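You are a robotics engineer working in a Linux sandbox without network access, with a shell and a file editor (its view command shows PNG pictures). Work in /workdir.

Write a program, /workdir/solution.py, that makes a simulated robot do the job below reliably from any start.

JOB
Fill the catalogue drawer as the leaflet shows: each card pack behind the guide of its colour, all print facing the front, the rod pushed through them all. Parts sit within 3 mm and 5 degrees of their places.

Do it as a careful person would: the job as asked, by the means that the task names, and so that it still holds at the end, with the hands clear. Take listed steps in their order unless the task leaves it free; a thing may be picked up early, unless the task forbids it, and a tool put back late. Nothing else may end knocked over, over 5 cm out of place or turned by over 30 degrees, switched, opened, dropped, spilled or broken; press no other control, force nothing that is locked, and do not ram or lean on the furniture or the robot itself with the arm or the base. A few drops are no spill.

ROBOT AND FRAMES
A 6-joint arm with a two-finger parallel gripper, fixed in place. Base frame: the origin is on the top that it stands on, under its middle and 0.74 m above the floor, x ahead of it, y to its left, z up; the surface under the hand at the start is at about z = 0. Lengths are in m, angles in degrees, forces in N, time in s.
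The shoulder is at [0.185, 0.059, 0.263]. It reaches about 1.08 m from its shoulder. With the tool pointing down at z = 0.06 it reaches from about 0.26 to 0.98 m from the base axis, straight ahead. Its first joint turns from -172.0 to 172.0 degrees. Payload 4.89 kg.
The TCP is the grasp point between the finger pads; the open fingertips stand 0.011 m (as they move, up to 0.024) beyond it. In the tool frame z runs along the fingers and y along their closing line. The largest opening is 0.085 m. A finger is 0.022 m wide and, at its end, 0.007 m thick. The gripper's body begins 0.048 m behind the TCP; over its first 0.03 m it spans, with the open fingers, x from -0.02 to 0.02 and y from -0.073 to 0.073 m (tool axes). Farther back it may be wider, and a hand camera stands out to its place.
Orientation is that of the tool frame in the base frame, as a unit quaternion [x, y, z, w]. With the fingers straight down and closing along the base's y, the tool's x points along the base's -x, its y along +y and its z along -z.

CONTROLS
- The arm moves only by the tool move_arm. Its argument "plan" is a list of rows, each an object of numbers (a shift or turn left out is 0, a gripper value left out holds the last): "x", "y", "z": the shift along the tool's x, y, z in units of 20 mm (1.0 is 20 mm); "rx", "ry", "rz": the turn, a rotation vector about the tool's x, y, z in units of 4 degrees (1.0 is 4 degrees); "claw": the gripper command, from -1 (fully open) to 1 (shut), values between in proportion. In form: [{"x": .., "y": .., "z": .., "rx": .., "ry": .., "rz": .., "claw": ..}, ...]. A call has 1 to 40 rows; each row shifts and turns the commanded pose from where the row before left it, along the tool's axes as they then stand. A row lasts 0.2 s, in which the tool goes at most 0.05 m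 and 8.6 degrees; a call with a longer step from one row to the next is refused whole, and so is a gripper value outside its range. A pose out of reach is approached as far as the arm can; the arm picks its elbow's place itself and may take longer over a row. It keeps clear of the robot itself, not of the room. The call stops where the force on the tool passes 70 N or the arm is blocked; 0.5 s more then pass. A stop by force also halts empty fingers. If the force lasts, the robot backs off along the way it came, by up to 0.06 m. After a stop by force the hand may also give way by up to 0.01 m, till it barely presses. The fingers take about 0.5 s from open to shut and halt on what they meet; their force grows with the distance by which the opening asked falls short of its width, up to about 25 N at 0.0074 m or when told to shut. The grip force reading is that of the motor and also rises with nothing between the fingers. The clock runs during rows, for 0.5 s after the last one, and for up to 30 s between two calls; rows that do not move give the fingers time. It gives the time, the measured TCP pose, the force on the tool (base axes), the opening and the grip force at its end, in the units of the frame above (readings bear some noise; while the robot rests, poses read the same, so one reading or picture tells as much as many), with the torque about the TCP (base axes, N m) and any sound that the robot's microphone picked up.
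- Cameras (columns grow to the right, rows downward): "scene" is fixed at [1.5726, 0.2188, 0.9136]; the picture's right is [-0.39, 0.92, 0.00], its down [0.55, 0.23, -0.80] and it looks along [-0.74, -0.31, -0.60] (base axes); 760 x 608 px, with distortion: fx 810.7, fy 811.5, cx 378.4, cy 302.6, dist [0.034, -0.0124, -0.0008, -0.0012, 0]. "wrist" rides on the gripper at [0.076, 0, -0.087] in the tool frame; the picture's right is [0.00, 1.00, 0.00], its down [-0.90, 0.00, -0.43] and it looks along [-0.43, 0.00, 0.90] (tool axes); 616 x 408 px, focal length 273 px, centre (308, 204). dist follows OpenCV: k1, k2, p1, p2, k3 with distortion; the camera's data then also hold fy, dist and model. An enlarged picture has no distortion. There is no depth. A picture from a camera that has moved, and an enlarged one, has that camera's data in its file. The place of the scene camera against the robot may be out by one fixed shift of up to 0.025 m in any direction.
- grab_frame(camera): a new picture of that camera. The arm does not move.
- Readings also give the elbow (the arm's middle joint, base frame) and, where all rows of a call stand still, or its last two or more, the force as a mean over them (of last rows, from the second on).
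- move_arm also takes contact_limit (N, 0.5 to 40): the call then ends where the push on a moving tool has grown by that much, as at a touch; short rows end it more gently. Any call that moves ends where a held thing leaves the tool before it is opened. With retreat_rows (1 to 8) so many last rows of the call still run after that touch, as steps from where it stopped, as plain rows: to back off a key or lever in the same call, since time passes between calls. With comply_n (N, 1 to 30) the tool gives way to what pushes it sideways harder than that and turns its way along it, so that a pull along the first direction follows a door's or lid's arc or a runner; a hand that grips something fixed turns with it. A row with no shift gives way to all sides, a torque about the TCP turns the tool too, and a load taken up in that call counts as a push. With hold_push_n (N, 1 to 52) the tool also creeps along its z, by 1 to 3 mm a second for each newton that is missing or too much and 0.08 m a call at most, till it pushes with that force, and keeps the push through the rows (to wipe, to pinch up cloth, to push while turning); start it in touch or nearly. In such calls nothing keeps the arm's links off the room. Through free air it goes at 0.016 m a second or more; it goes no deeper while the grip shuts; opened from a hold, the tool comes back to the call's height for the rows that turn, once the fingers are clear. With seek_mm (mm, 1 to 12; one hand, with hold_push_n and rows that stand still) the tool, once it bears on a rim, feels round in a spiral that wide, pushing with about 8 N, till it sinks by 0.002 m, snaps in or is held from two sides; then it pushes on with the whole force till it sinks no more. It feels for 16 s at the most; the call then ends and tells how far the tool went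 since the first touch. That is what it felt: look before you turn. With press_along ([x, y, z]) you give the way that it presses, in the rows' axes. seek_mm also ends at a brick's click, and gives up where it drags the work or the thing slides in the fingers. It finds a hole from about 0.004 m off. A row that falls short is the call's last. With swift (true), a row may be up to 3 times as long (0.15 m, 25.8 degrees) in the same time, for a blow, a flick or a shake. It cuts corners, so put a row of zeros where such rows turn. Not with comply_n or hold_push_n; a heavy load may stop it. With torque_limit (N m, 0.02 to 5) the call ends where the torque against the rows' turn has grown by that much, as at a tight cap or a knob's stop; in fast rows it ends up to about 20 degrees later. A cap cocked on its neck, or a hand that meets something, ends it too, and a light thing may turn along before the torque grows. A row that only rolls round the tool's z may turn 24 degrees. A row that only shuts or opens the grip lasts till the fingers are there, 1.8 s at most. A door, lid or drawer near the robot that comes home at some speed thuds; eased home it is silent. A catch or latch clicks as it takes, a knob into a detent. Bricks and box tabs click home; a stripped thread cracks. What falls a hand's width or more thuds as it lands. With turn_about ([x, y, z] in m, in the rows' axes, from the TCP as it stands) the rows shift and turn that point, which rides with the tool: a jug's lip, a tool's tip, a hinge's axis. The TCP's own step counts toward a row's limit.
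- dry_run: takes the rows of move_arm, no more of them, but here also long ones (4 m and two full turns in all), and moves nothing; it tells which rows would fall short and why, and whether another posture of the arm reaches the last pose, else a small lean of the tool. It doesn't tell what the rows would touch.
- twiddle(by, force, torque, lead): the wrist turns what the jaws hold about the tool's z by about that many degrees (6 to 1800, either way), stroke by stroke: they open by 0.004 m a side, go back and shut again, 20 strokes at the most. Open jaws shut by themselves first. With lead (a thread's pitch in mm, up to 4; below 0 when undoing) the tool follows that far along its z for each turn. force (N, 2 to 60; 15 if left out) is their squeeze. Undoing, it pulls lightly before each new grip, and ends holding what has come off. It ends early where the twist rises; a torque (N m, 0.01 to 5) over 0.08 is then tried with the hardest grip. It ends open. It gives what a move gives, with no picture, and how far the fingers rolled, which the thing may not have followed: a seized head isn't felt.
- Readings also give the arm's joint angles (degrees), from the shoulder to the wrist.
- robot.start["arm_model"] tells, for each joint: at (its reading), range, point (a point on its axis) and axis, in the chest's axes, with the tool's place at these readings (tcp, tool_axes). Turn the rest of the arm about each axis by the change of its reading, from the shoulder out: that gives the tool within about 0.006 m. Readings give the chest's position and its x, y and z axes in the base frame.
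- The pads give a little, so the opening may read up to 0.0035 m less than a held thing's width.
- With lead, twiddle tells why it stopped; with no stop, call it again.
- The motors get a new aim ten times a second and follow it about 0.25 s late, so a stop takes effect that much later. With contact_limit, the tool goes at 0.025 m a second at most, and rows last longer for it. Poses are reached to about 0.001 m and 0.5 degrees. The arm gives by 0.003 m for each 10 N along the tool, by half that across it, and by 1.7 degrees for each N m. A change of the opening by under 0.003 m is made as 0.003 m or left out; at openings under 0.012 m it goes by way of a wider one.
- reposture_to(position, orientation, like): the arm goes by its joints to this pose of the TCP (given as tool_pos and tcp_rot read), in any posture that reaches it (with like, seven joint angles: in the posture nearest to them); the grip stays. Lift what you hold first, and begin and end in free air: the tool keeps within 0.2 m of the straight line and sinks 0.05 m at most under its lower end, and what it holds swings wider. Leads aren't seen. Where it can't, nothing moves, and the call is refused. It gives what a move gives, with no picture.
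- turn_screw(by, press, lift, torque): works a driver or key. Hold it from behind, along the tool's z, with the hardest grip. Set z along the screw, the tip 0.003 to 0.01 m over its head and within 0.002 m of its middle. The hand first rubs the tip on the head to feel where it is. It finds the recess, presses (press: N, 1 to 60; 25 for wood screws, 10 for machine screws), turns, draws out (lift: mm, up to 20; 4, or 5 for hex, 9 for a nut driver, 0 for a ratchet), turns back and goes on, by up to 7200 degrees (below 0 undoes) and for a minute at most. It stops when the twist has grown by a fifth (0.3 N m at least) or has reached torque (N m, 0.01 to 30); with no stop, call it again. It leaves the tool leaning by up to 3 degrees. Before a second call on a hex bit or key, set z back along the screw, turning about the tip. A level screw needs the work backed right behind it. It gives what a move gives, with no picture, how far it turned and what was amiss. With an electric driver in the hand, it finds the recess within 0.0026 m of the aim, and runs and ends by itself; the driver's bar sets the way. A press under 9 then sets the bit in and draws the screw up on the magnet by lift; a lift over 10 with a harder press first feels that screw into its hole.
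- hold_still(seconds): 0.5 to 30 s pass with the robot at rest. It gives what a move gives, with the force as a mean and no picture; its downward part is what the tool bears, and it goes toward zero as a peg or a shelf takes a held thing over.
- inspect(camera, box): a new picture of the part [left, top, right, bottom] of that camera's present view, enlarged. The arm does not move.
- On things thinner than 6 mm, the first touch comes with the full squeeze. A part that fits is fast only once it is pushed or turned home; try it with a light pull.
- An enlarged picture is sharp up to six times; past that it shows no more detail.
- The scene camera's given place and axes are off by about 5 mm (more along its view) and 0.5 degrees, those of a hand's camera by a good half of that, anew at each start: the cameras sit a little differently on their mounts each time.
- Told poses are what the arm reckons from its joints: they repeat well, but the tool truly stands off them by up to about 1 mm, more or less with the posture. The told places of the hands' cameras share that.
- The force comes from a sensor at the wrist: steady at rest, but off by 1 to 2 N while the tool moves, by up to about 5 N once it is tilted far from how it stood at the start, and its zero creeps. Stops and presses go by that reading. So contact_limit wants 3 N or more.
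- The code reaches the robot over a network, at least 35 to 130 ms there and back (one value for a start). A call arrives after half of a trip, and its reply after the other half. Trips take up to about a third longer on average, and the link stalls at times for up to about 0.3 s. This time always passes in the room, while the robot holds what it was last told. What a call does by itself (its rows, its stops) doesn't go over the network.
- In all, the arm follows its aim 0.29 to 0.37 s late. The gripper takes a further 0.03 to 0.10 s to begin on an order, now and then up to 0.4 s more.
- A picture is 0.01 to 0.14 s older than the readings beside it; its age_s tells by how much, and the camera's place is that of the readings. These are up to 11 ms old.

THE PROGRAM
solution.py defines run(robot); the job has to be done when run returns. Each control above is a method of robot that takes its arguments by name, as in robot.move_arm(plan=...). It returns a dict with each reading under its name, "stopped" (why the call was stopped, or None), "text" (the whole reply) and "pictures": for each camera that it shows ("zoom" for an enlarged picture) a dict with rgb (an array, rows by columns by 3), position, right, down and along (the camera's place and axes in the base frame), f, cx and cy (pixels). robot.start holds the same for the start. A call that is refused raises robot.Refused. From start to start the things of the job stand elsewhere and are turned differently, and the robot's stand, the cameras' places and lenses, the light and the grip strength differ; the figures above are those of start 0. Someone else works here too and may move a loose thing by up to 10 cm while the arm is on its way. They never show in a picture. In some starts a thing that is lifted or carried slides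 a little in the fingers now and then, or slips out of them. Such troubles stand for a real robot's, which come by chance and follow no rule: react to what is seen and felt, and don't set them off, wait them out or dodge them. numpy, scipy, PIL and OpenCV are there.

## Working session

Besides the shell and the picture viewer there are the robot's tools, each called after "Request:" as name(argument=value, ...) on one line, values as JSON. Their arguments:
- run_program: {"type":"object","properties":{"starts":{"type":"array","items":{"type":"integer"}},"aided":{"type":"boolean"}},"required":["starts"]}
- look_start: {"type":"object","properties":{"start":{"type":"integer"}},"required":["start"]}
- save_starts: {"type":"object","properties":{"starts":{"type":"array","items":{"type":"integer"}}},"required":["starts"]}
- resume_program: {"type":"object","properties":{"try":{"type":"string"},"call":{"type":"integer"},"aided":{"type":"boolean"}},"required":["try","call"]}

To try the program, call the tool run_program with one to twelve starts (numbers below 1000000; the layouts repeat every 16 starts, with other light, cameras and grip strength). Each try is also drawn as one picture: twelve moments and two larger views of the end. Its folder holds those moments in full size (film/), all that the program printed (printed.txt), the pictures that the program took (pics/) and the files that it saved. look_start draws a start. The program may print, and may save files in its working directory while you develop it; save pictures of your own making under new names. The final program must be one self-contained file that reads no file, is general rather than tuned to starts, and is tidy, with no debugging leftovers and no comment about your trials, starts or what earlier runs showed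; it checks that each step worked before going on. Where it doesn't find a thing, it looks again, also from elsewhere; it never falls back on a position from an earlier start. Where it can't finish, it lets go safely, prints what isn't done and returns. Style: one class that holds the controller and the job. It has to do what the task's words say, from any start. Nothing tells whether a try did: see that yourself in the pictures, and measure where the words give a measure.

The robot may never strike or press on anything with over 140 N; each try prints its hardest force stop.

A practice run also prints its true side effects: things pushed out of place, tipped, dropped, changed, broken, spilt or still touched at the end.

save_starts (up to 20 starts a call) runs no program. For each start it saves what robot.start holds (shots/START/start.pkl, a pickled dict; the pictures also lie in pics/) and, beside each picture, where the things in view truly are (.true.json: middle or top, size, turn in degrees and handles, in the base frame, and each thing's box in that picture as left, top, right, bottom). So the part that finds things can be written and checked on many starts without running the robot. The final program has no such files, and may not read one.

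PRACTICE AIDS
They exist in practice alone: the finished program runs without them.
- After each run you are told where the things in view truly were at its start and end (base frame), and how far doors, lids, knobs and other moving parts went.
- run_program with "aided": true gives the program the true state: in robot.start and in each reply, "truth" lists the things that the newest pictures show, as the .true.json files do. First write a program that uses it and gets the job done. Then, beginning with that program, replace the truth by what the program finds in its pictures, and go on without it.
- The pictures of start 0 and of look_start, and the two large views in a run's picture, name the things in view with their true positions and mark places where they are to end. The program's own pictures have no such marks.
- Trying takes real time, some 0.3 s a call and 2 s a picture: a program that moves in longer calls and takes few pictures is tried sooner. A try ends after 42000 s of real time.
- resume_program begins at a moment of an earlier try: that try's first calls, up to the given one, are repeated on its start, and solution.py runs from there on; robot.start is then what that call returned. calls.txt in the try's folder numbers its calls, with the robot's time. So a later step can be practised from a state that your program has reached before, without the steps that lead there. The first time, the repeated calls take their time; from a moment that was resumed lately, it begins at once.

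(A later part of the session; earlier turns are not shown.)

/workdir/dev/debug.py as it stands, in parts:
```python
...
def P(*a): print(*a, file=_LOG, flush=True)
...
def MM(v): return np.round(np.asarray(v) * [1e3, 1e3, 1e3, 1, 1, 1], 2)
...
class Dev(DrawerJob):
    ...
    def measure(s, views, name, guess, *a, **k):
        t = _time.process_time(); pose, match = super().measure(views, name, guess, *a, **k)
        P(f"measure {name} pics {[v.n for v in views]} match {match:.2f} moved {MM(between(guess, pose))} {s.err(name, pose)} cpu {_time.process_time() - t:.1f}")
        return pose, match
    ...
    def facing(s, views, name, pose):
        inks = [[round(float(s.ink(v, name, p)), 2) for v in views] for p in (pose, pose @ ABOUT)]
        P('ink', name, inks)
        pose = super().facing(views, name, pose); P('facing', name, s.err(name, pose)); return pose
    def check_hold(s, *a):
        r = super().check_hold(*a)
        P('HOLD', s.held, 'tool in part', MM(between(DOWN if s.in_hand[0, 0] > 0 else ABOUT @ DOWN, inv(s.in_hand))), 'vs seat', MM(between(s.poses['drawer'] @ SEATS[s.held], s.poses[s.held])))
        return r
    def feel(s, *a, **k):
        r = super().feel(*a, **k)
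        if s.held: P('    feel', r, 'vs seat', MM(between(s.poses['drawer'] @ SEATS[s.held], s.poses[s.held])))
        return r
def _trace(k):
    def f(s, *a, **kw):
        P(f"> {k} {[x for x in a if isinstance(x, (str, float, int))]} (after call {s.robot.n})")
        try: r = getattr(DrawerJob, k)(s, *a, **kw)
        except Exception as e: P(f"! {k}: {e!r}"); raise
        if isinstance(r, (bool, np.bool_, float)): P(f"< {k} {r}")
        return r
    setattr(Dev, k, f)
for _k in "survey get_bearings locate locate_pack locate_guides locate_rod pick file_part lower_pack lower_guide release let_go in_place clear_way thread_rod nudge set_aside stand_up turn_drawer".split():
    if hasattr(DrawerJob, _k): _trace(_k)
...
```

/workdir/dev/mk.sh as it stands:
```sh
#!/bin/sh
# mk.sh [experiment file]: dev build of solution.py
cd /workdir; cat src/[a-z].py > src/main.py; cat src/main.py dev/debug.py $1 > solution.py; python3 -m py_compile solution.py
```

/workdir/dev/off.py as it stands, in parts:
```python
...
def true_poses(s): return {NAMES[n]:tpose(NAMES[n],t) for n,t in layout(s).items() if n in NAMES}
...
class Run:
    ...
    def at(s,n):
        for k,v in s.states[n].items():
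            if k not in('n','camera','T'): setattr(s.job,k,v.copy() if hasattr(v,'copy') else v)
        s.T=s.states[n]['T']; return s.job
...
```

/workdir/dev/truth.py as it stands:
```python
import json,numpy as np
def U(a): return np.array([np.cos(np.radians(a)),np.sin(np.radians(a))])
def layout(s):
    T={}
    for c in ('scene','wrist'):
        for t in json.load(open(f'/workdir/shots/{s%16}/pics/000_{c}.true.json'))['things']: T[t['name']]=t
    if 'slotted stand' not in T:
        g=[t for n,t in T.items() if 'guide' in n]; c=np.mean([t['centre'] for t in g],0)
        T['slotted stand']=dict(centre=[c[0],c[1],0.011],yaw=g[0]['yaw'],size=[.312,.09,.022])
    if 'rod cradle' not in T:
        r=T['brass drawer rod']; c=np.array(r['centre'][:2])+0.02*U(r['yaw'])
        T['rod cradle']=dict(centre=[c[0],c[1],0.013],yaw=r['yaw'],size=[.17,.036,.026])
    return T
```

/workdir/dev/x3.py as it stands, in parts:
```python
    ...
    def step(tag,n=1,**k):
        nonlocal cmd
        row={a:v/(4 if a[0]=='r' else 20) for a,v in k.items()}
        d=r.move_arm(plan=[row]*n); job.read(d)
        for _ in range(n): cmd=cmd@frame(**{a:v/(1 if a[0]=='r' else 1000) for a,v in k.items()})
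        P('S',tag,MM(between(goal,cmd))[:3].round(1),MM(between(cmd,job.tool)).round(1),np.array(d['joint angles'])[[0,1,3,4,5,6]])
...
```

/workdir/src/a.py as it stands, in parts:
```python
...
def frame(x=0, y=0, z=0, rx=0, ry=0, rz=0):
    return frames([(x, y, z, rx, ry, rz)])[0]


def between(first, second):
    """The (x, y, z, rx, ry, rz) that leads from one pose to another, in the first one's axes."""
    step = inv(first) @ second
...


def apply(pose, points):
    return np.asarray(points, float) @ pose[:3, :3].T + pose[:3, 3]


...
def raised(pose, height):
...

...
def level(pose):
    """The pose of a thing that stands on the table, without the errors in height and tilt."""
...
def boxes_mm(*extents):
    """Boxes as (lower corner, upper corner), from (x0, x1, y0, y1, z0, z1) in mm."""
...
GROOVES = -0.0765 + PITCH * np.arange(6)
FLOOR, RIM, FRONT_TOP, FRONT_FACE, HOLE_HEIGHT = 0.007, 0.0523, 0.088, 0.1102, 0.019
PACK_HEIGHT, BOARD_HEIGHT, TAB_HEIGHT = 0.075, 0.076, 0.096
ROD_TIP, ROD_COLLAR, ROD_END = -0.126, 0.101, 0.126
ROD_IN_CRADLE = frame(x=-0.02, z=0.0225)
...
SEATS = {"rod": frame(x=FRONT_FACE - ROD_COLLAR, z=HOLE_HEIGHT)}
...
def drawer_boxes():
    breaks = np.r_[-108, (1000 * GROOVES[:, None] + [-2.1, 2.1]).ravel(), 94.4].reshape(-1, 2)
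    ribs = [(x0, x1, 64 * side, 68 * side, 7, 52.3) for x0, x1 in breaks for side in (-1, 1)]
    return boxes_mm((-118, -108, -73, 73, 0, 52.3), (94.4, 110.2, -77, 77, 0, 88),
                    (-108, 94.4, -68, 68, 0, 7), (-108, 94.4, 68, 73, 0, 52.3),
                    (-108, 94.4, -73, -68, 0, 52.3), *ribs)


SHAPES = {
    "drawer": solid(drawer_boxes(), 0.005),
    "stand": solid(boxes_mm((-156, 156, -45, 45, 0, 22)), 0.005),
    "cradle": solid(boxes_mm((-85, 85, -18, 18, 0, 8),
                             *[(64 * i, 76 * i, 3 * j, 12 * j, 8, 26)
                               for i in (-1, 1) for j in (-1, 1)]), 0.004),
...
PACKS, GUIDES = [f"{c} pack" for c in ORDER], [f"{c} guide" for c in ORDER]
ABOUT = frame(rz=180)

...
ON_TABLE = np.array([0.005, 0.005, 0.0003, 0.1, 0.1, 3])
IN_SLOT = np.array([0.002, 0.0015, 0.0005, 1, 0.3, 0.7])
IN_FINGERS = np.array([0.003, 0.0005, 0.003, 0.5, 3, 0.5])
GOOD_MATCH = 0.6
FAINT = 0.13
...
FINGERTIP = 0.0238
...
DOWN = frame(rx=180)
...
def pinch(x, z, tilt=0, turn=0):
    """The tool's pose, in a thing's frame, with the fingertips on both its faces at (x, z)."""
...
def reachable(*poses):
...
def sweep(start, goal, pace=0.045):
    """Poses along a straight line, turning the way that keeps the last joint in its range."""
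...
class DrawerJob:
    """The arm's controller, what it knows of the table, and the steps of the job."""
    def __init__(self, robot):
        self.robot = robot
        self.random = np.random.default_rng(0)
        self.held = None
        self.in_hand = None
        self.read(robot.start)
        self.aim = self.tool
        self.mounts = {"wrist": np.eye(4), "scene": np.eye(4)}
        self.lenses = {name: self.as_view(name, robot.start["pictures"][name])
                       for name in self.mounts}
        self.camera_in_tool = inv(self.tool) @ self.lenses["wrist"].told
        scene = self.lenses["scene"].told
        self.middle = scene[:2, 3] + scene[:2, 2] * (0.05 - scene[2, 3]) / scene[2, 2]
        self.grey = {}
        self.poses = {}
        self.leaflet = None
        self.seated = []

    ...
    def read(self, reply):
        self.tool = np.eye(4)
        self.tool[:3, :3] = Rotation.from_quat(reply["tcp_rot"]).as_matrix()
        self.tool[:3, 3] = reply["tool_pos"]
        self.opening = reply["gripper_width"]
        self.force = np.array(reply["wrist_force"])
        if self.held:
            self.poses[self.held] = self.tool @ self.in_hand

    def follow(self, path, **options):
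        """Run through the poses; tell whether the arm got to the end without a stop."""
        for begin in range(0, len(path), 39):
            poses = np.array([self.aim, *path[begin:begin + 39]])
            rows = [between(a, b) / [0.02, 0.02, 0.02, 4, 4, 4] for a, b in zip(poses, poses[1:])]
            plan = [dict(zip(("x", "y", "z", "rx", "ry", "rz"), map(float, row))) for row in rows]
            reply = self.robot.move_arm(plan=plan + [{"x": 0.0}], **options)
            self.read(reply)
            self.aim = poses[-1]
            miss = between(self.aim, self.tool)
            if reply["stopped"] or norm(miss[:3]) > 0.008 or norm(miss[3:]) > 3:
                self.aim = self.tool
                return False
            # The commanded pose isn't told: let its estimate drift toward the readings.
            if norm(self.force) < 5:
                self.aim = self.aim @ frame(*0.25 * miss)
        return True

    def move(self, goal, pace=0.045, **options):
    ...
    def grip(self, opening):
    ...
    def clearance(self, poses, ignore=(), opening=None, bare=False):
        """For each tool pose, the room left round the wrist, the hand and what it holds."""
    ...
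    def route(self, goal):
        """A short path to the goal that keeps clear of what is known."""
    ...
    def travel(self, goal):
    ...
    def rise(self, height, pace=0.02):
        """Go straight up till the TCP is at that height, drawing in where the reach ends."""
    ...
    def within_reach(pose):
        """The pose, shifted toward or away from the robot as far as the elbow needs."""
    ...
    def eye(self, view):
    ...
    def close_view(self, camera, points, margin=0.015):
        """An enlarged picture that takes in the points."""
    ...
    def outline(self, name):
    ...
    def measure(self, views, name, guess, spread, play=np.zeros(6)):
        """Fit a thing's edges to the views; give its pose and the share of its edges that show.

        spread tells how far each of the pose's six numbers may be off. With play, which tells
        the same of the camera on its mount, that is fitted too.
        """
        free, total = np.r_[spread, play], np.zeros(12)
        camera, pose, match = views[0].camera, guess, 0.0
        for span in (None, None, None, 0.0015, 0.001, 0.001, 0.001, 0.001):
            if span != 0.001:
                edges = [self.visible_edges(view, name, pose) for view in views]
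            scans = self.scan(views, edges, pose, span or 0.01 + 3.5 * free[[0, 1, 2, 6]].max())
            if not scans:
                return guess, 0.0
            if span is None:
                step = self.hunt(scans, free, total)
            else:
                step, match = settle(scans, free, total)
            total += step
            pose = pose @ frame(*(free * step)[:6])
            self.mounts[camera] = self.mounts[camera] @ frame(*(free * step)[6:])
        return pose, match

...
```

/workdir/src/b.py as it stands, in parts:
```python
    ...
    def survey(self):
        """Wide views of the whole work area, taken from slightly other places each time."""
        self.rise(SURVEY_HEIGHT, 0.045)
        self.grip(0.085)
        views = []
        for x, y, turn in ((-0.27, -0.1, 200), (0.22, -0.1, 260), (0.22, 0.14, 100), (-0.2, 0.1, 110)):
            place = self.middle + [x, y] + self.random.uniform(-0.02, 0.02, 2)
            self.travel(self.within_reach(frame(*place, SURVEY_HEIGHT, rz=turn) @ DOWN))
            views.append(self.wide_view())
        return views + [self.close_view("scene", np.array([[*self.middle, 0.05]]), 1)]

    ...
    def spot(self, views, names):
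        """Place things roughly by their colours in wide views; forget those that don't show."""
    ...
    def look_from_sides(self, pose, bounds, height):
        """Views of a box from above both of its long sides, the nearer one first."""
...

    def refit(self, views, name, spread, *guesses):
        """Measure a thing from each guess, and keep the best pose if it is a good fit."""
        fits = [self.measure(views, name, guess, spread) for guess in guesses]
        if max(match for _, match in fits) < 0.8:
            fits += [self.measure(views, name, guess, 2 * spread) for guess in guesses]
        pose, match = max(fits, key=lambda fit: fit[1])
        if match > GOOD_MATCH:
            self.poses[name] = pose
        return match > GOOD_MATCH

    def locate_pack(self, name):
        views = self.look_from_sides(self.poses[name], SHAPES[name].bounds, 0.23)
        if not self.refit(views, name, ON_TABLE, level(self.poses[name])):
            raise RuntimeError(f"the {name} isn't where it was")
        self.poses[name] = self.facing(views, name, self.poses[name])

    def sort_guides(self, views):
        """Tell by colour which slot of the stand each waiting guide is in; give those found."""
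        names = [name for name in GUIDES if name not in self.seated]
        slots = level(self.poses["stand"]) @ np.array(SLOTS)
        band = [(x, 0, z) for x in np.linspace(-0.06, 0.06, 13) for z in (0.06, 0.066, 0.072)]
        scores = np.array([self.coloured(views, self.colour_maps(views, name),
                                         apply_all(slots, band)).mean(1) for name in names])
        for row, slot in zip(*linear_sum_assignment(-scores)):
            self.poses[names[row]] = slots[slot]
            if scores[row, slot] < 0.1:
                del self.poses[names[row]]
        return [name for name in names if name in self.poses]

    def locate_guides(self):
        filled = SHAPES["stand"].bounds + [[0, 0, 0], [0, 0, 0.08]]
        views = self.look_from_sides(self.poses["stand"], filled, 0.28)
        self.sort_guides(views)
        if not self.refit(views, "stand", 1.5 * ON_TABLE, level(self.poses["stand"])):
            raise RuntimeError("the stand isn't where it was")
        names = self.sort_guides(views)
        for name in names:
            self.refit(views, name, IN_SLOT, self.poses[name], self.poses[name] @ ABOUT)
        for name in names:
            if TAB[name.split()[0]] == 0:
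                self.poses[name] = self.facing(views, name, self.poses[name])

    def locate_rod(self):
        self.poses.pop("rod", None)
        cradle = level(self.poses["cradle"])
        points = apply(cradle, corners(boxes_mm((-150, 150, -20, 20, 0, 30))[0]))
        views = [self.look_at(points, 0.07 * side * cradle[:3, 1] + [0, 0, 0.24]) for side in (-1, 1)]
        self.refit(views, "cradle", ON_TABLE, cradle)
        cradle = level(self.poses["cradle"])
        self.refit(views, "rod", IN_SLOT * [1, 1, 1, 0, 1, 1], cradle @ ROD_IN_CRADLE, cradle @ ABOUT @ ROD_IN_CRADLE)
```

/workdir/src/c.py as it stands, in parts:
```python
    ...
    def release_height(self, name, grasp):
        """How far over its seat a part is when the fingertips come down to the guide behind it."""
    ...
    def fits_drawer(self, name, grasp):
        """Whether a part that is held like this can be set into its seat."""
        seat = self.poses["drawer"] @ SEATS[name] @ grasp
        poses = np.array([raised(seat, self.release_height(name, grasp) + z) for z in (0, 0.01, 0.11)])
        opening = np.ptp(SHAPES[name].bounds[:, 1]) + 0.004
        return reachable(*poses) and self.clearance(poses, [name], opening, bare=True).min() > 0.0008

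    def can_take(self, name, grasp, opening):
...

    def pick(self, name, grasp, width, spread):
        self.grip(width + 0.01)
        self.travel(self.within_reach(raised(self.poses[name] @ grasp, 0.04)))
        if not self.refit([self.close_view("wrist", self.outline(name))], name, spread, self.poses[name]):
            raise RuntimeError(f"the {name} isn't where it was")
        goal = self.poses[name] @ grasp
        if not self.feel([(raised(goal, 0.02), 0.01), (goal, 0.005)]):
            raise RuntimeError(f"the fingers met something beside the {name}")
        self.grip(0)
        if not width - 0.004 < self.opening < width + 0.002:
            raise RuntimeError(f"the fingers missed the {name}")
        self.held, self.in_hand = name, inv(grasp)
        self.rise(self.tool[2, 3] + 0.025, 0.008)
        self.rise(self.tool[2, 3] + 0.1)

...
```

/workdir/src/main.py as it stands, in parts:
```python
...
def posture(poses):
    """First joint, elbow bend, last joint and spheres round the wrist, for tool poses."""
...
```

```bash
cd /workdir && python3 - <<'E'
s=open('src/a.py').read()
s=s.replace("= 0.007, 0.0523,","= 0.006, 0.0523,").replace("68 * side, 7, 52.3)","68 * side, 6, 52.3)").replace("-68, 68, 0, 7)","-68, 68, 0, 6)")
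s=s.replace('''                self.aim = self.tool
                return False
''','''                line = np.concatenate([sweep(a, b, 0.0005) for a, b in zip(poses, poses[1:])])
                off = norm((line - self.tool)[:, :3, 3], axis=1) + norm(line - self.tool, axis=(1, 2)) / 20
                self.aim = line[off.argmin()] if off.min() < 0.0025 else self.tool
                return False
''').replace("frame(*0.25 * miss)","frame(*0.1 * miss)")
s=s.replace('''ABOUT = frame''','''PARTS = [name for step in zip(PACKS, GUIDES) for name in step]
THICKNESS = {"rod": 0.005, **dict.fromkeys(PACKS, 0.024), **dict.fromkeys(GUIDES, 0.003)}
CARRY_HEIGHT = 0.12
ABOUT = frame''')
s=s.replace('''GOOD_MATCH =''','''IN_SEAT = np.array([0.001, 0.0015, 0.002, 1, 1, 1])
GOOD_MATCH =''')
s=s.replace('''            poses = np.array([self.aim, *path''','''            poses = np.array([self.aim, *path''')
s=s.replace('''        if self.held:
            self.poses[self.held] = self.tool @ self.in_hand
''','''        if self.held:
            self.poses[self.held] = self.tool @ self.in_hand
            if self.opening < 0.4 * THICKNESS[self.held]:
                name, self.held = self.held, None
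                self.lose(name, "slipped out of the fingers")

    def lose(self, name, how="isn't where it was"):
        """Forget where a thing is, so that it is searched for, and break off the step."""
        self.poses.pop(name, None)
        raise RuntimeError(f"the {name} {how}")
''')
s=s.replace('''        free, total = np.r_[spread, play], np.zeros(12)
''','''        free, total = np.r_[spread, play], np.zeros(12)
        free[3] *= name != "rod"
''')
open('src/a.py','w').write(s)

s=open('src/b.py').read()
s=s.replace('''        self.grip(0.085)
        views = []''','''        if not self.held:
            self.grip(0.085)
        views = []''')
a=s.index('    def refit'); b=s.index('    def sort_guides')
s=s[:a]+'''    def refit(self, views, name, spread, *guesses):
        """Measure a thing from each guess, and keep the best pose if it is a good fit."""
        fits = [self.measure(views, name, guess, spread) for guess in guesses]
        if max(match for _, match in fits) < 0.75:
            fits += [self.measure(views, name, guess, 2 * spread) for guess in guesses]
        pose, match = max(fits, key=lambda fit: fit[1])
        if match > GOOD_MATCH:
            self.poses[name] = pose
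            if name == "drawer":
                self.poses.update({part: pose @ SEATS[part] for part in self.seated})
        return match > GOOD_MATCH

    def find(self, name):
        """A thing's pose; if it is lost, the whole table is searched again first."""
        if name not in self.poses:
            views = self.survey()
            self.poses = {key: pose for key, pose in self.poses.items() if key == self.held}
            waiting = [pack for pack in PACKS if pack not in (*self.seated, self.held)]
            self.spot(views, ["leaflet", "drawer", "stand", "cradle", *waiting])
            if "drawer" in self.poses:
                self.locate_drawer()
        if name not in self.poses:
            raise RuntimeError(f"the {name} isn't to be seen")
        return self.poses[name]

    def locate_drawer(self):
        guess = level(self.find("drawer"))
        self.poses.update({part: guess @ SEATS[part] for part in self.seated})
        views = self.look_from_sides(guess, SHAPES["drawer"].bounds, 0.26)
        if not self.refit(views, "drawer", 1.5 * ON_TABLE, guess, guess @ frame(x=-0.008) @ ABOUT):
            self.lose("drawer")
        return views

    def locate_pack(self, name):
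        views = self.look_from_sides(self.find(name), SHAPES[name].bounds, 0.23)
        if not self.refit(views, name, ON_TABLE, level(self.poses[name])):
            self.lose(name)
        self.poses[name] = self.facing(views, name, self.poses[name])

'''+s[b:]
s=s.replace('self.look_from_sides(self.poses["stand"], filled','self.look_from_sides(self.find("stand"), filled').replace('''raise RuntimeError("the stand isn't where it was")''','self.lose("stand")')
a=s.index('    def locate_rod')
s=s[:a]+'''    def locate_rod(self):
        self.poses.pop("rod", None)
        cradle = level(self.find("cradle"))
        views = self.look_from_sides(cradle, boxes_mm((-150, 150, -20, 20, 0, 30))[0], 0.22)
        if not self.refit(views, "cradle", ON_TABLE, cradle):
            self.lose("cradle")
        guesses = [level(self.poses["cradle"]) @ turn @ ROD_IN_CRADLE for turn in (np.eye(4), ABOUT)]
        if not self.refit(views, "rod", IN_SLOT, *guesses):
            self.lose("rod")
'''
open('src/b.py','w').write(s)

s=open('src/c.py').read()
s=s.replace("np.ptp(SHAPES[name].bounds[:, 1])","THICKNESS[name]")
a=s.index('    def pick(')
s=s[:a]+'''    def pick(self, name, grasp, spread):
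        """Look once more from just above the thing, then close the fingers on it."""
        self.grip(THICKNESS[name] + 0.01)
        self.travel(self.within_reach(raised(self.poses[name] @ grasp, 0.04)))
        if not self.refit([self.close_view("wrist", self.outline(name))], name, spread,
                          self.poses[name]):
            self.lose(name)
        goal = self.poses[name] @ grasp
        if not self.feel([(raised(goal, 0.02), 0.01), (goal, 0.005)]):
            self.lose(name, "is in the fingers' way")
        self.grip(0)
        if not max(THICKNESS[name] - 0.004, 0.0015) < self.opening < THICKNESS[name] + 0.002:
            self.grip(self.opening + 0.01)
            self.lose(name, "isn't between the fingers")
        self.held, self.in_hand = name, inv(grasp)

    def lift(self, height):
        start = self.aim[2, 3]
        if not (self.rise(start + min(height, 0.025), 0.008) and self.rise(start + height)):
            raise RuntimeError("the hand is held back")

    def release(self):
        self.held = None
        self.grip(self.opening + 0.004)
        self.lift(0.2 - self.aim[2, 3])

    # --------------------------------------------------------------------- packs and guides

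    def over_seat(self, height, forward=0.0):
        """The tool pose that puts the held part that far above and ahead of its seat."""
        return self.poses["drawer"] @ frame(x=forward, z=height) @ SEATS[self.held] @ inv(self.in_hand)

    def off_seat(self, name):
        return between(self.poses["drawer"] @ SEATS[name], self.poses[name])

    def foot_ends(self):
        """Where both ends of the held part's lower edge are, from the middle of its seat."""
        return apply(frame(*self.off_seat(self.held)), [(-0.065, 0, 0), (0.065, 0, 0)])

    def check_hold(self, drawer_too=True):
        """Measure how the held thing sits in the fingers, and where the drawer is."""
        part, drawer = self.outline(self.held), self.outline("drawer")
        views = [self.close_view("scene", np.r_[part, drawer]), self.close_view("wrist", part)]
        if drawer_too and not self.refit([views[0], self.close_view("wrist", drawer)], "drawer",
                                         ON_TABLE / 2, level(self.poses["drawer"])):
            self.lose("drawer")
        if not self.refit(views, self.held, IN_FINGERS, self.poses[self.held]):
            raise RuntimeError(f"the {self.held} doesn't sit in the fingers as it should")
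        self.in_hand = inv(self.tool) @ self.poses[self.held]

    def lower_pack(self):
        """Pass in front of the last guide's tab, then go down between the drawer's walls."""
        rim, end = RIM - FLOOR, self.release_height(self.held, inv(self.in_hand))
        self.feel([(self.over_seat(0.104, 0.003), 0.008), (self.over_seat(0.07, 0.003), 0.005),
                   (self.over_seat(rim + 0.004), 0.005), (self.over_seat(rim - 0.003), 0.002),
                   (self.over_seat(end + 0.001), 0.004)])
        if self.foot_ends()[:, 2].max() > end + 0.004:
            raise RuntimeError(f"the {self.held} met something on its way down")

    def enter_grooves(self, forward):
        """Line the guide up just over the grooves and try them gently; tell whether it is in."""
        rim, shift = RIM - FLOOR, forward
        for _ in range(5):
            self.feel([(self.over_seat(rim + 0.006, shift), 0.004),
                       (self.over_seat(rim + 0.002, shift), 0.002)])
            aside = self.foot_ends()[:, 1] + forward
            if abs(aside).max() < 0.0004:
                break
            shift = (shift + forward + aside.mean()) / 2
        if not self.feel([(raised(self.aim, -0.006), 0.001)], 3.5):
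            return False
        self.check_hold(drawer_too=False)
        return self.foot_ends()[:, 2].max() < rim - 0.0015

    def lower_guide(self):
        above = RIM - FLOOR + 0.006
        if not self.feel([(self.over_seat(0.09, 0.001), 0.008), (self.over_seat(above), 0.005)]):
            raise RuntimeError(f"the {self.held} met something on its way down")
        for forward in (0, 0, -0.0005, 0.0005, 0, -0.001, 0.001):
            self.check_hold()
            if self.enter_grooves(forward):
                self.feel([(self.over_seat(0.006), 0.004), (self.over_seat(0.0005), 0.002)], 5)
                if self.foot_ends()[:, 2].max() < 0.005:
                    return
            self.move(raised(self.aim, above - self.foot_ends()[:, 2].min()), 0.005)
        raise RuntimeError(f"the {self.held} doesn't go into its grooves")

    def sits_right(self, views, name):
        if not self.refit(views, name, IN_SEAT, self.poses["drawer"] @ SEATS[name]):
            return False
        seat, middle = self.poses["drawer"] @ SEATS[name], frame(*SHAPES[name].bounds.mean(0))
        off = between(seat @ middle, self.poses[name] @ middle)
        return norm(off[:3]) < 0.003 and norm(off[3:]) < 5

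    def file_part(self, name):
        self.find("drawer")
        if self.held != name:
            if name in PACKS:
                self.locate_pack(name)
            elif name not in self.poses:
                self.locate_guides()
            self.find(name)
            self.pick(name, self.choose_grasp(name), ON_TABLE / 2 if name in PACKS else IN_SLOT)
            self.lift(CARRY_HEIGHT + FLOOR)
        self.travel(self.over_seat(CARRY_HEIGHT))
        self.check_hold()
        if name in PACKS:
            self.lower_pack()
        else:
            self.lower_guide()
        self.release()
        if not self.sits_right([self.close_view(camera, self.outline("drawer"))
                                for camera in ("wrist", "scene")], name):
            self.lose(name, "doesn't sit in its place")
        self.seated.append(name)
'''
open('src/c.py','w').write(s)
E
cat > src/d.py <<'E'

    # ------------------------------------------------------------------------------ the rod

    def rod_at(self, depth):
        """The rod's pose when its tip is that far behind the drawer's front face."""
        return self.poses["drawer"] @ frame(x=FRONT_FACE - depth - ROD_TIP, z=HOLE_HEIGHT)

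    def rod_depth(self):
        return FRONT_FACE - apply(inv(self.poses["drawer"]) @ self.poses["rod"], (ROD_TIP, 0, 0))[0]

    def stroke_end(self, grasp, depth):
        """How deep the rod can be brought from that depth on without a new grip."""
        depths = np.arange(depth, ROD_COLLAR - ROD_TIP, 0.002)
        poses = np.array([self.rod_at(each) @ grasp for each in depths])
        free = self.clearance(poses, ["rod"], 0.012, bare=True) > 0.005
        free &= apply(inv(self.poses["drawer"]), poses[:, :3, 3])[:, 0] > FRONT_FACE + 0.027
        return depths[max(np.argmin(free) - 1, 0)] if reachable(poses[0]) else depth

    def rod_grasp(self, places, depth, least):
        """The most upright grasp, at the first place that allows it, for a stroke that long."""
        for tilt, x in itertools.product(range(0, -41, -5), places):
            grasp = pinch(x, -0.006, tilt, 180)
            if (self.can_take("rod", grasp, 0.015) and reachable(self.rod_at(depth) @ grasp)
                    and self.stroke_end(grasp, depth) > depth + least):
                return grasp
        return None

    def first_rod_grasp(self):
        return self.rod_grasp(np.arange(0.02, -0.03, -0.008), -0.01, 0.072)

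    def turn_for_rod(self):
        """The least turn of the drawer that leaves the rod room in front of it."""
        drawer, options = self.poses["drawer"], []
        rod, sides = SHAPES["rod"].starts, SHAPES["drawer"].starts[::4, :3]
        for turn in range(-26, 27, 2):
            self.poses["drawer"] = drawer @ PIVOT @ frame(rz=turn) @ inv(PIVOT)
            strayed = between(self.drawer_home, self.poses["drawer"])
            room = min(np.min(self.room(apply(self.rod_at(depth), rod[:, :3]), ["drawer", "rod", *PARTS])
                              - abs(rod[:, 3])) for depth in np.arange(-0.01, 0.2, 0.02))
            beside = self.room(apply(self.poses["drawer"], sides), ["drawer", *PARTS]).min()
            if turn == 0 or (abs(strayed[5]) < 26.5 and norm(strayed[:2]) < 0.04 and beside > 0.004):
                options.append((min(room, 0.009) - 0.00015 * abs(turn), turn, self.poses["drawer"]))
        try:
            for _, turn, self.poses["drawer"] in sorted(options, key=lambda option: -option[0]):
                if self.first_rod_grasp() is not None:
                    return turn
            raise RuntimeError("there is no room for the rod in front of the drawer")
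        finally:
            self.poses["drawer"] = drawer

    def turn_drawer(self, turn):
        """Swing the drawer's front aside by pushing on the end of its front board."""
        side = -np.sign(turn)
        touch = frame(FRONT_FACE - 0.008, side * 0.088, FRONT_TOP - 0.018 + FINGERTIP, rz=-90) @ DOWN
        ready = self.poses["drawer"] @ frame(y=side * 0.007) @ touch
        self.grip(0)
        self.travel(raised(ready, 0.05))
        arc = [self.poses["drawer"] @ PIVOT @ frame(rz=angle) @ inv(PIVOT) @ touch
               for angle in np.linspace(0, turn, 5)]
        if self.feel([(ready, 0.008)]):
            self.feel([(pose, 0.004) for pose in arc], 25)
            self.poses["drawer"] = level(self.aim @ inv(touch))
            self.move(self.poses["drawer"] @ frame(y=side * 0.007) @ touch)
        self.lift(0.09)

    def clear_way(self):
        self.drawer_home = self.find("drawer")
        for _ in range(4):
            self.locate_drawer()
            turn = self.turn_for_rod()
            if turn == 0:
                return
            self.turn_drawer(turn)
        raise RuntimeError("there is no room for the rod in front of the drawer")

    def start_rod(self):
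        """Take the rod from its cradle and bring its tip through the drawer's front."""
        if self.held != "rod":
            self.locate_rod()
            self.clear_way()
            self.pick("rod", self.first_rod_grasp(), IN_SLOT)
            heights = np.arange(0.012, 0.05, 0.002)
            self.lift(heights[self.clearance(np.array([raised(self.aim, z) for z in heights])).argmax()])
        self.find("drawer")
        self.check_hold(drawer_too=False)
        self.travel(self.rod_at(-0.01) @ inv(self.in_hand))
        self.check_hold()
        self.stroke(-0.004)

    def stroke(self, depth):
        grasp = inv(self.in_hand)
        end = self.stroke_end(grasp, depth)
        self.feel([(self.rod_at(depth) @ grasp, 0.003), (self.rod_at(end) @ grasp, 0.003)], 8)
        if self.rod_depth() < end - 0.005:
            raise RuntimeError("the rod met something")
        self.release()

    def feed_rod(self):
        while self.rod_depth() < 0.18:
            views = self.look_from_sides(self.poses["rod"], SHAPES["rod"].bounds, 0.22)
            if not self.refit(views, "drawer", ON_TABLE / 2, level(self.poses["drawer"])):
                self.lose("drawer")
            if not self.refit(views, "rod", IN_SEAT, self.poses["rod"]):
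                self.lose("rod")
            grasp = self.rod_grasp(np.arange(0.086, -0.03, -0.008), self.rod_depth(), 0.02)
            self.pick("rod", grasp, IN_SEAT / 4)
            self.stroke(self.rod_depth())

    def push_rod_home(self):
        knob = pinch(ROD_END + 0.011, -0.008, 0, 180)
        ready = self.rod_at(self.rod_depth() - 0.007) @ knob
        self.grip(0)
        self.travel(raised(ready, 0.04))
        self.feel([(ready, 0.008)])
        self.feel([(self.rod_at(0.222) @ knob, 0.003), (self.rod_at(0.23) @ knob, 0.001)], 8)
        self.move(self.aim @ frame(x=-0.006))
        self.lift(0.15)

    # ------------------------------------------------------------------------------ the job

    def persist(self, step, *arguments):
        """Do a step; after a setback, draw back and go at it again."""
        for tries_left in range(2, -1, -1):
            try:
                return step(*arguments)
            except RuntimeError as trouble:
                if not tries_left:
                    raise
                print(f"Trying again: {trouble}.")
                self.rise(0.23)

    def run(self):
        self.persist(self.get_bearings)
        for name in PARTS:
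            self.persist(self.file_part, name)
        self.start_rod()
        self.feed_rod()
        self.push_rod_home()
        views = self.locate_drawer()
        print([name for name in SEATS if not self.sits_right(views, name)])


def run(robot):
    DrawerJob(robot).run()
E
sed -i 's/^PAGE = /PIVOT = frame(x=-0.05)\nPAGE = /' src/a.py
python3 - <<'E'
s=open('/workdir/dev/debug.py').read()
s=s.replace('''def _trace(k):''','''    def sits_right(s, views, name):
        r = super().sits_right(views, name)
        m = frame(*SHAPES[name].bounds.mean(0))
        P('SITS', name, r, MM(between(s.poses['drawer'] @ SEATS[name] @ m, s.poses[name] @ m)) if name in s.poses else '')
        return r
    def choose_grasp(s, name):
        g = super().choose_grasp(name)
        if g is not None: P('GRASP', name, apply(g, (0, 0, FINGERTIP)) * 1e3, 'tilt', np.degrees(np.arcsin(g[0, 2])).round(), 'dir', np.sign(g[0, 0]))
        return g
def _trace(k):''').replace("turn_drawer\"","turn_drawer enter_grooves start_rod stroke feed_rod push_rod_home locate_drawer\"")
open('/workdir/dev/debug.py','w').write(s)
E
cat > /tmp/t3.py <<'E'
import sys,time; sys.path.insert(0,'/workdir/dev')
from off import *
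r=Run('007_start0'); j=r.at(16)
for s in range(16):
    T=true_poses(s); j.leaflet=T.pop('leaflet',None); j.poses=T; t=time.time(); j.held=None
    for n in PARTS: T.pop(n)
    j.drawer_home=T['drawer']
    try:
        turn=j.turn_for_rod(); T['drawer']=T['drawer']@PIVOT@frame(rz=turn)@inv(PIVOT); g=j.first_rod_grasp()
        rod=SHAPES['rod'].starts
        room=min(np.min(j.room(apply(j.rod_at(d),rod[:,:3]),['drawer','rod'])-abs(rod[:,3])) for d in np.arange(-.01,.2,.02))
        j.held='rod'; j.in_hand=inv(g); j.opening=.005; j.aim=T['rod']@g
        hs=np.arange(0.012,0.05,0.002); h=hs[j.clearance(np.array([raised(j.aim,z) for z in hs])).argmax()]; j.aim=raised(j.aim,h)
        path=j.route(j.rod_at(-.01)@g); pp=np.concatenate([sweep(a,b,.003) for a,b in zip([j.aim,*path],path)])
        print(s,turn,'room %.0f'%(room*1e3),apply(g,(0,0,FINGERTIP))[0].round(3),np.degrees(np.arcsin(g[0,2])).round(),'end',j.stroke_end(g,-.01).round(3),'lift',h.round(3),'path gap %.1f'%(j.clearance(pp).min()*1e3),len(path),round(time.time()-t,1))
    except RuntimeError as e: print(s,e)
E
python3 /tmp/t3.py
```

```text
0 0 room 22 0.02 0.0 end 0.118 lift 0.05 path gap 10.1 23 0.7
1 -4 room 17 0.02 0.0 end 0.118 lift 0.05 path gap 10.0 13 0.8
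2 -14 room 14 0.004 0.0 end 0.072 lift 0.05 path gap 4.5 18 2.3
3 16 room 23 -0.012 5.0 end 0.076 lift 0.016 path gap 7.8 18 2.5
4 -6 room 21 0.012 0.0 end 0.11 lift 0.05 path gap 10.0 16 0.5
5 -8 room 15 0.02 0.0 end 0.092 lift 0.05 path gap 10.1 14 0.5
6 0 room 27 -0.02 0.0 end 0.078 lift 0.028 path gap 5.1 7 1.3
7 -2 room 13 -0.012 0.0 end 0.086 lift 0.018 path gap 9.7 13 0.6
8 0 room 17 0.012 0.0 end 0.11 lift 0.05 path gap 10.0 17 0.6
9 -12 room 16 0.02 0.0 end 0.118 lift 0.046 path gap 10.0 11 0.5
10 0 room 32 0.004 0.0 end 0.102 lift 0.03 path gap 10.1 9 1.2
11 -4 room 19 0.02 0.0 end 0.118 lift 0.016 path gap 6.3 12 0.7
12 16 room 19 -0.012 5.0 end 0.076 lift 0.018 path gap 10.0 19 0.8
13 -10 room 17 0.02 0.0 end 0.118 lift 0.05 path gap 9.8 7 0.1
14 -2 room 16 0.02 0.0 end 0.118 lift 0.05 path gap 10.1 13 0.4
15 -16 room 12 0.004 0.0 end 0.062 lift 0.038 path gap 9.7 4 0.1
```

```bash
cd /workdir && python3 - <<'E'
s=open('src/d.py').read()
a=s.index('        rod, sides = '); b=s.index('        try:\n            for _, turn')
s=s[:a]+'''        lane = [(FRONT_FACE + x, 0, HOLE_HEIGHT) for x in np.arange(0.02, 0.26, 0.01)]
        sides = SHAPES["drawer"].starts[::4, :3]
        for turn in range(-26, 27, 2):
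            pose = drawer @ PIVOT @ frame(rz=turn) @ inv(PIVOT)
            strayed = between(self.drawer_home, pose)
            ahead, beside = (self.room(apply(pose, points), ["drawer", *SEATS]).min()
                             for points in (lane, sides))
            if turn == 0:
                options.append((min(ahead, 0.029) + 0.003, turn, pose))
            elif abs(strayed[5]) < 26.5 and norm(strayed[:2]) < 0.04 and beside > 0.004:
                options.append((min(ahead, 0.029) - 0.00015 * abs(turn), turn, pose))
'''+s[b:]
open('src/d.py','w').write(s)
E
python3 /tmp/t3.py; dev/mk.sh
```

```text
0 0 room 22 0.02 0.0 end 0.118 lift 0.05 path gap 10.1 23 0.6
1 -6 room 24 0.02 0.0 end 0.118 lift 0.05 path gap 10.1 12 0.4
2 -18 room 25 -0.012 0.0 end 0.086 lift 0.05 path gap 3.9 8 0.9
3 16 room 23 -0.012 5.0 end 0.076 lift 0.016 path gap 7.8 18 2.0
4 -6 room 21 0.012 0.0 end 0.11 lift 0.05 path gap 10.0 16 0.4
5 -10 room 22 0.02 0.0 end 0.118 lift 0.05 path gap 10.1 18 0.6
6 0 room 27 -0.02 0.0 end 0.078 lift 0.028 path gap 5.1 7 1.2
7 -4 room 28 -0.012 0.0 end 0.086 lift 0.018 path gap 9.4 11 0.6
8 2 room 25 0.012 0.0 end 0.11 lift 0.05 path gap 10.0 16 0.4
9 -14 room 25 0.02 0.0 end 0.118 lift 0.046 path gap 10.0 9 0.4
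10 0 room 32 0.004 0.0 end 0.102 lift 0.03 path gap 10.1 9 1.3
11 -6 room 27 0.02 0.0 end 0.118 lift 0.016 path gap 7.2 8 0.6
12 18 room 27 -0.012 5.0 end 0.076 lift 0.018 path gap 10.0 27 0.7
13 -12 room 25 0.02 0.0 end 0.118 lift 0.05 path gap 10.0 7 0.1
14 -4 room 24 0.02 0.0 end 0.118 lift 0.05 path gap 8.2 8 0.3
15 -20 room 27 0.004 0.0 end 0.102 lift 0.038 path gap 10.1 4 0.0
```

Request:
run_program(starts=[9], aided=true)

```text
start 9: the program ran to its end; ended at 111 s after 62 calls; force stops 0; side effects: cd guide5 is still touched; picture: runs/012_start9/film.png
truly, at the start (base frame, m): catalogue drawer middle [0.504, -0.377, 0.044], turned -171.0 degrees; green card pack middle [0.721, -0.361, 0.038], turned 172.0 degrees; green guide board middle [0.071, -0.43, 0.053], turned -179.0 degrees; pink card pack middle [0.795, -0.24, 0.038], turned 80.0 degrees; pink guide board middle [0.23, -0.397, 0.053], turned -179.0 degrees; yellow card pack middle [0.736, -0.444, 0.038], turned -176.0 degrees; yellow guide board middle [0.232, -0.457, 0.053], turned -179.0 degrees; blue card pack middle [0.886, -0.491, 0.038], turned -145.0 degrees; blue guide board middle [0.071, -0.4, 0.053], turned -179.0 degrees; white card pack middle [0.656, -0.156, 0.038], turned 66.0 degrees; white guide board middle [0.072, -0.46, 0.053], turned -179.0 degrees; orange card pack middle [0.902, -0.301, 0.038], turned -175.0 degrees; orange guide board middle [0.231, -0.427, 0.053], turned -179.0 degrees; brass drawer rod middle [0.318, -0.146, 0.022], turned -168.0 degrees; leaflet middle [0.55, -0.618, 0.133], turned 179.0 degrees; rod cradle middle [0.299, -0.15, 0.013], turned -168.0 degrees
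truly, at the end (base frame, m): catalogue drawer middle [0.504, -0.377, 0.044], turned -171.0 degrees; green card pack middle [0.721, -0.361, 0.038], turned 172.0 degrees; green guide board middle [0.071, -0.43, 0.053], turned -179.0 degrees; pink card pack middle [0.795, -0.24, 0.038], turned 80.0 degrees; pink guide board middle [0.23, -0.397, 0.053], turned -179.0 degrees; yellow card pack middle [0.736, -0.444, 0.038], turned -176.0 degrees; yellow guide board middle [0.232, -0.457, 0.053], turned -179.0 degrees; blue card pack middle [0.886, -0.491, 0.038], turned -145.0 degrees; blue guide board middle [0.071, -0.4, 0.053], turned -179.0 degrees; white card pack middle [0.656, -0.156, 0.038], turned 66.0 degrees; white guide board middle [0.072, -0.46, 0.053], turned -179.0 degrees; orange card pack middle [0.596, -0.363, 0.044], turned -81.0 degrees; orange guide board middle [0.58, -0.365, 0.096], turned -81.0 degrees; brass drawer rod middle [0.318, -0.146, 0.022], turned -168.0 degrees; leaflet middle [0.55, -0.618, 0.133], turned 179.0 degrees; rod cradle middle [0.299, -0.15, 0.013], turned -168.0 degrees
~~~~~^^^^^^^^^^^^^^^^^^
TypeError: Dev.check_hold() got an unexpected keyword argument 'drawer_too'

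clock 110.7 calls 62 pics 27
```

```bash
cd /workdir && sed -i 's/def check_hold(s, \*a):/def check_hold(s, *a, **k):/; s/super().check_hold(\*a)/super().check_hold(*a, **k)/' dev/debug.py && dev/mk.sh; cat > dev/lg.sh <<'E'
#!/bin/sh
# lg.sh RUN 'from regex' 'to regex' : compact log
sed -n "/$2/,/${3:-ZZZZ}/p" /workdir/runs/$1/log.txt | sed 's/ cpu.*//; s/{.contact_limit.: /{/; s/  */ /g; s/\[ /[/g; s/the force on the tool changed.*//; s/ M=\[[^]]*\]//; s/measure //; s/ pics / /' | cut -c1-150
E
chmod +x dev/lg.sh
```

```text
(no output)
```

Request:
run_program(starts=[9], aided=true)

```text
start 9: the program ran to its end; ended at 303 s after 173 calls; force stops 0; side effects: none; picture: runs/013_start9/film.png
truly, at the start (base frame, m): catalogue drawer middle [0.504, -0.377, 0.044], turned -171.0 degrees; green card pack middle [0.721, -0.361, 0.038], turned 172.0 degrees; green guide board middle [0.071, -0.43, 0.053], turned -179.0 degrees; pink card pack middle [0.795, -0.24, 0.038], turned 80.0 degrees; pink guide board middle [0.23, -0.397, 0.053], turned -179.0 degrees; yellow card pack middle [0.736, -0.444, 0.038], turned -176.0 degrees; yellow guide board middle [0.232, -0.457, 0.053], turned -179.0 degrees; blue card pack middle [0.886, -0.491, 0.038], turned -145.0 degrees; blue guide board middle [0.071, -0.4, 0.053], turned -179.0 degrees; white card pack middle [0.656, -0.156, 0.038], turned 66.0 degrees; white guide board middle [0.072, -0.46, 0.053], turned -179.0 degrees; orange card pack middle [0.902, -0.301, 0.038], turned -175.0 degrees; orange guide board middle [0.231, -0.427, 0.053], turned -179.0 degrees; brass drawer rod middle [0.318, -0.146, 0.022], turned -168.0 degrees; leaflet middle [0.55, -0.618, 0.133],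 turned 179.0 degrees; rod cradle middle [0.299, -0.15, 0.013], turned -168.0 degrees
truly, at the end (base frame, m): catalogue drawer middle [0.504, -0.377, 0.044], turned -171.0 degrees; green card pack middle [0.721, -0.361, 0.038], turned 172.0 degrees; green guide board middle [0.071, -0.43, 0.053], turned -179.0 degrees; pink card pack middle [0.795, -0.24, 0.038], turned 80.0 degrees; pink guide board middle [0.23, -0.397, 0.053], turned -179.0 degrees; yellow card pack middle [0.736, -0.444, 0.038], turned -176.0 degrees; yellow guide board middle [0.232, -0.457, 0.053], turned -179.0 degrees; blue card pack middle [0.886, -0.491, 0.038], turned -145.0 degrees; blue guide board middle [0.071, -0.4, 0.053], turned -179.0 degrees; white card pack middle [0.565, -0.368, 0.044], turned -81.0 degrees; white guide board middle [0.548, -0.37, 0.054], turned -81.0 degrees; orange card pack middle [0.596, -0.362, 0.044], turned -81.0 degrees; orange guide board middle [0.58, -0.365, 0.054], turned -81.0 degrees; brass drawer rod middle [0.318, -0.146, 0.022], turned -168.0 degrees; leaflet middle [0.55, -0.618, 0.133], turned 179.0 degrees
Trying again: the white pack slipped out of the fingers.
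Trying again: there is no way to grip the blue pack.
Trying again: there is no way to grip the blue pack.
imeError(f"there is no way to grip the {name}")
RuntimeError: there is no way to grip the blue pack

clock 302.9 calls 173 pics 71
```

```bash
cd /workdir; dev/lg.sh 013_start9 'GRASP white pack' 'GRASP white guide' | grep -vE 'search|^> ' | head -42; grep -E 'SITS|enter_grooves (T|F)' runs/013_start9/log.txt;  dev/lg.sh 013_start9 "file_part ..blue" | head -8
```

```text
GRASP white pack [-10. 0. 63.] tilt 0.0 dir 1.0
 #77 t=132 move 1 p=[616.5 -55.6 180.9] w=34.0 F=[0.2, 0.0, -0.7] 
 #78 t=136 move 21 p=[652.4 -164.6 126.4] w=34.0 F=[-0.3, 0.3, -0.4] 
white pack [79] match 0.94 moved [0.22 -0.05 0.12 -0. -0. 0.02] ERR [-0.4 0.3 0.1] yaw 0.5 tilt 0
 #80 t=139 move 8 {4} p=[652. -164.3 86.6] w=34.0 F=[-0.2, -0.1, 0.0] 
 #81 t=140 move 1 p=[652. -164.3 86.6] w=24.1 F=[-0.4, 0.0, 0.2] 
 #82 t=142 move 5 p=[651.9 -164.4 111.4] w=24.1 F=[-0.7, -0.1, -2.8] 
 #83 t=143 move 7 p=[652.3 -164.7 169.3] w=0.0 F=[0.0, -0.1, -0.6] stopped in row 4: the held thing left the tool; the commanded pose is now the measu
! file_part: RuntimeError('the white pack slipped out of the fingers')
 #84 t=146 move 7 p=[652.1 -165.1 286.9] w=0.0 F=[-0.4, 0.3, -0.8] 
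 #85 t=147 move 2 p=[652.4 -165.7 329.4] w=0.0 F=[-0.3, -0.2, -0.7] 
 #86 t=148 move 1 p=[652.5 -165.7 329.3] w=85.1 F=[-0.3, 0.0, -0.8] 
 #87 t=153 move 18 p=[262.6 -419. 329.8] w=85.1 F=[0.0, 0.6, -0.6] 
 #89 t=156 move 12 p=[728.9 -399.9 329.7] w=85.1 F=[-0.4, -0.1, -0.6] 
 #91 t=161 move 22 p=[737.8 -158.7 329.8] w=85.1 F=[0.0, -0.1, -0.4] 
 #93 t=164 move 11 p=[334.7 -221.3 329.3] w=85.1 F=[0.3, -0.1, -0.5] 
 #96 t=170 move 7 p=[562.3 -309.2 217.3] w=85.1 F=[-0.4, -0.1, -0.4] 
 #98 t=172 move 9 p=[597.3 -463.4 217.7] w=85.1 F=[-0.6, 0.8, -0.4] 
drawer [97, 99] match 0.59 moved [9.77 10.94 0.17 0.09 0.03 0.59] ERR [20.7 3.8 0.2] yaw -179.8 tilt 0
drawer [97, 99] match 0.74 moved [3.21 -10.76 0.06 -0.12 -0.01 0.59] ERR [0. 0.4 0.1] yaw 0.2 tilt 0
drawer [97, 99] match 0.62 moved [-23.12 10.65 0.14 0.18 -0.02 0.63] ERR [-11.8 -1.5 0.1] yaw -179.7 tilt 0
drawer [97, 99] match 0.75 moved [3.22 -10.8 0.06 -0.19 -0.03 0.6 ] ERR [0. 0.4 0.1] yaw 0.2 tilt 0
 #100 t=177 move 10 p=[752. -120. 180.8] w=85.1 F=[0.0, -0.2, -0.4] 
 #102 t=180 move 7 p=[615.7 -62.7 180.6] w=85.1 F=[-0.1, -0.1, -0.6] 
white pack [101, 103] match 0.98 moved [1.54 0.92 0.44 0.08 0.01 -0.63] ERR [-1. -0. -0.1] yaw -0.4 tilt 0
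ink white pack [[0.46, nan], [nan, 0.01]]
facing white pack ERR [-1. -0. -0.1] yaw -0.4 tilt 0
GRASP white pack [0. 0. 63.] tilt 0.0 dir 1.0
 #104 t=182 move 1 p=[615.8 -62.8 180.5] w=34.4 F=[0.3, 0.0, -0.6] 
 #105 t=187 move 21 p=[655.9 -156.4 126.8] w=34.4 F=[-0.3, 0.7, -0.4] 
white pack [106] match 0.96 moved [0.14 -0.23 0.09 -0. 0.01 0.02] ERR [-0.8 0. 0. ] yaw -0.4 tilt 0
 #107 t=189 move 8 {4} p=[656.2 -156.3 86.6] w=34.4 F=[-0.4, -0.1, -0.2] 
 #108 t=191 move 1 p=[656.2 -156.3 86.7] w=24.1 F=[-0.1, 0.5, 0.3] 
 #109 t=192 move 5 p=[656. -156.3 111.7] w=24.1 F=[-0.1, 0.4, -2.9] 
 #110 t=194 move 7 p=[655.9 -156.3 212.5] w=24.1 F=[0.2, 0.1, -2.5] 
 #111 t=201 move 28 p=[563.6 -367.7 212.1] w=24.1 F=[-0.1, 0.5, -1.8] 
drawer [112, 114] match 0.89 moved [0.22 0.1 0.03 -0.01 -0.07 -0.04] ERR [-0.2 0.4 0. ] yaw 0.2 tilt 0
white pack [112, 113] match 0.92 moved [0.03 -0.91 0.5 -0.42 0.09 0.15] ERR [-0. 0.4 0.3] yaw 0.2 tilt 0
HOLD white pack tool in part [-0.16 -0.27 -86.3 0.42 0.09 0.15] vs seat [0.29 -0.54 119.84 -0.32 0.4 0.06]
 #115 t=208 move 26 {4} p=[564.4 -367.2 108.1] w=24.1 F=[0.2, 0.6, -1.5] 
 feel True vs seat [0.58 0.78 15.84 -0.11 -0.02 0.06]
 #116 t=209 move 1 p=[564.4 -367.1 108.1] w=28.5 F=[0.2, 0.5, -0.3] 
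SITS orange pack True [-0.48 -0.59  0.64 -0.23  0.09 -0.29]
< enter_grooves True
SITS orange guide True [-0.21 -0.03  0.71 -0.16  0.05 -0.3 ]
SITS white pack True [ 0.27  0.96  0.72 -0.03  0.07 -0.07]
< enter_grooves False
< enter_grooves True
SITS white guide True [ 0.14  0.42  0.58  0.14  0.06 -0.09]
> file_part ['blue pack'] (after call 159)
> locate_pack ['blue pack'] (after call 159)
 #160 t=280 move 28 p=[803.3 -474.7 180.7] w=5.9 F=[-0.2, -0.1, -0.4] 
 #162 t=284 move 15 p=[813.3 -488.1 181.5] w=5.9 F=[-0.2, 0.4, -0.4] 
blue pack [161, 163] match 0.94 moved [-2.56 -6.61 0.09 0. 0. -0.17] ERR [-0.4 0.1 -0.4] yaw -179.6 tilt 0
ink blue pack [[nan, nan], [0.55, nan]]
facing blue pack ERR [-0.4 0.1 -0.4] yaw 0.4 tilt 0
! file_part: RuntimeError('there is no way to grip the blue pack')
```

```bash
cd /workdir && grep -h 'stopped in' runs/013_start9/log.txt | sed 's/.*stopped/stopped/'; cat > /tmp/t2.py <<'E'
import sys,time; sys.path.insert(0,'/workdir/dev')
from off import *
r=Run('013_start9'); j=r.at(168); n='blue pack'
for x in (0.04,0.05,0.055):
  for lean in (0,5,-5):
    o=[]
    for tilt in range(-45,1,5):
        p=j.poses[n]@frame(x,0,.063,rx=lean)@pinch(0,0,tilt,0); q=posture(np.array([p,raised(p,.02)]))
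        o.append(f"{q.elbow[0]:.0f},{q.elbow[1]:.0f}")
    print(x,lean,o)
E
python3 /tmp/t2.py; grep -h -i -o 'out of reach.*\|falls short.*' runs/00*/log.txt runs/00*/printed.txt | cut -c1-250 | sort | uniq -c | sort -rn | head -5
```

```text
stopped in row 4: the held thing left the tool; the commanded pose is now the measured one 
stopped in row 6: the force on the tool changed by as much as was asked; the commanded pose now lies on the row's line, as far along as the tool got 
stopped in row 14: the force on the tool changed by as much as was asked; the commanded pose now lies on the row's line, as far along as the tool got 
0.04 0 ['0,0', '0,0', '0,0', '0,0', '0,0', '0,0', '0,0', '0,0', '0,0', '0,0']
0.04 5 ['0,0', '0,0', '0,0', '0,0', '0,0', '0,0', '0,0', '0,0', '0,0', '4,0']
0.04 -5 ['0,0', '0,0', '0,0', '0,0', '0,0', '0,0', '0,0', '0,0', '0,0', '0,0']
0.05 0 ['0,0', '0,0', '0,0', '0,0', '0,0', '0,0', '0,0', '0,0', '0,0', '0,0']
0.05 5 ['0,0', '0,0', '0,0', '0,0', '0,0', '0,0', '0,0', '0,0', '0,0', '12,9']
0.05 -5 ['0,0', '0,0', '0,0', '0,0', '0,0', '0,0', '0,0', '0,0', '0,0', '0,0']
0.055 0 ['0,0', '0,0', '0,0', '0,0', '0,0', '0,0', '0,0', '0,0', '0,0', '0,0']
0.055 5 ['0,0', '0,0', '0,0', '0,0', '0,0', '0,0', '0,0', '0,0', '0,0', '14,12']
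0.055 -5 ['0,0', '0,0', '0,0', '0,0', '0,0', '0,0', '0,0', '0,0', '0,0', '0,0']
```

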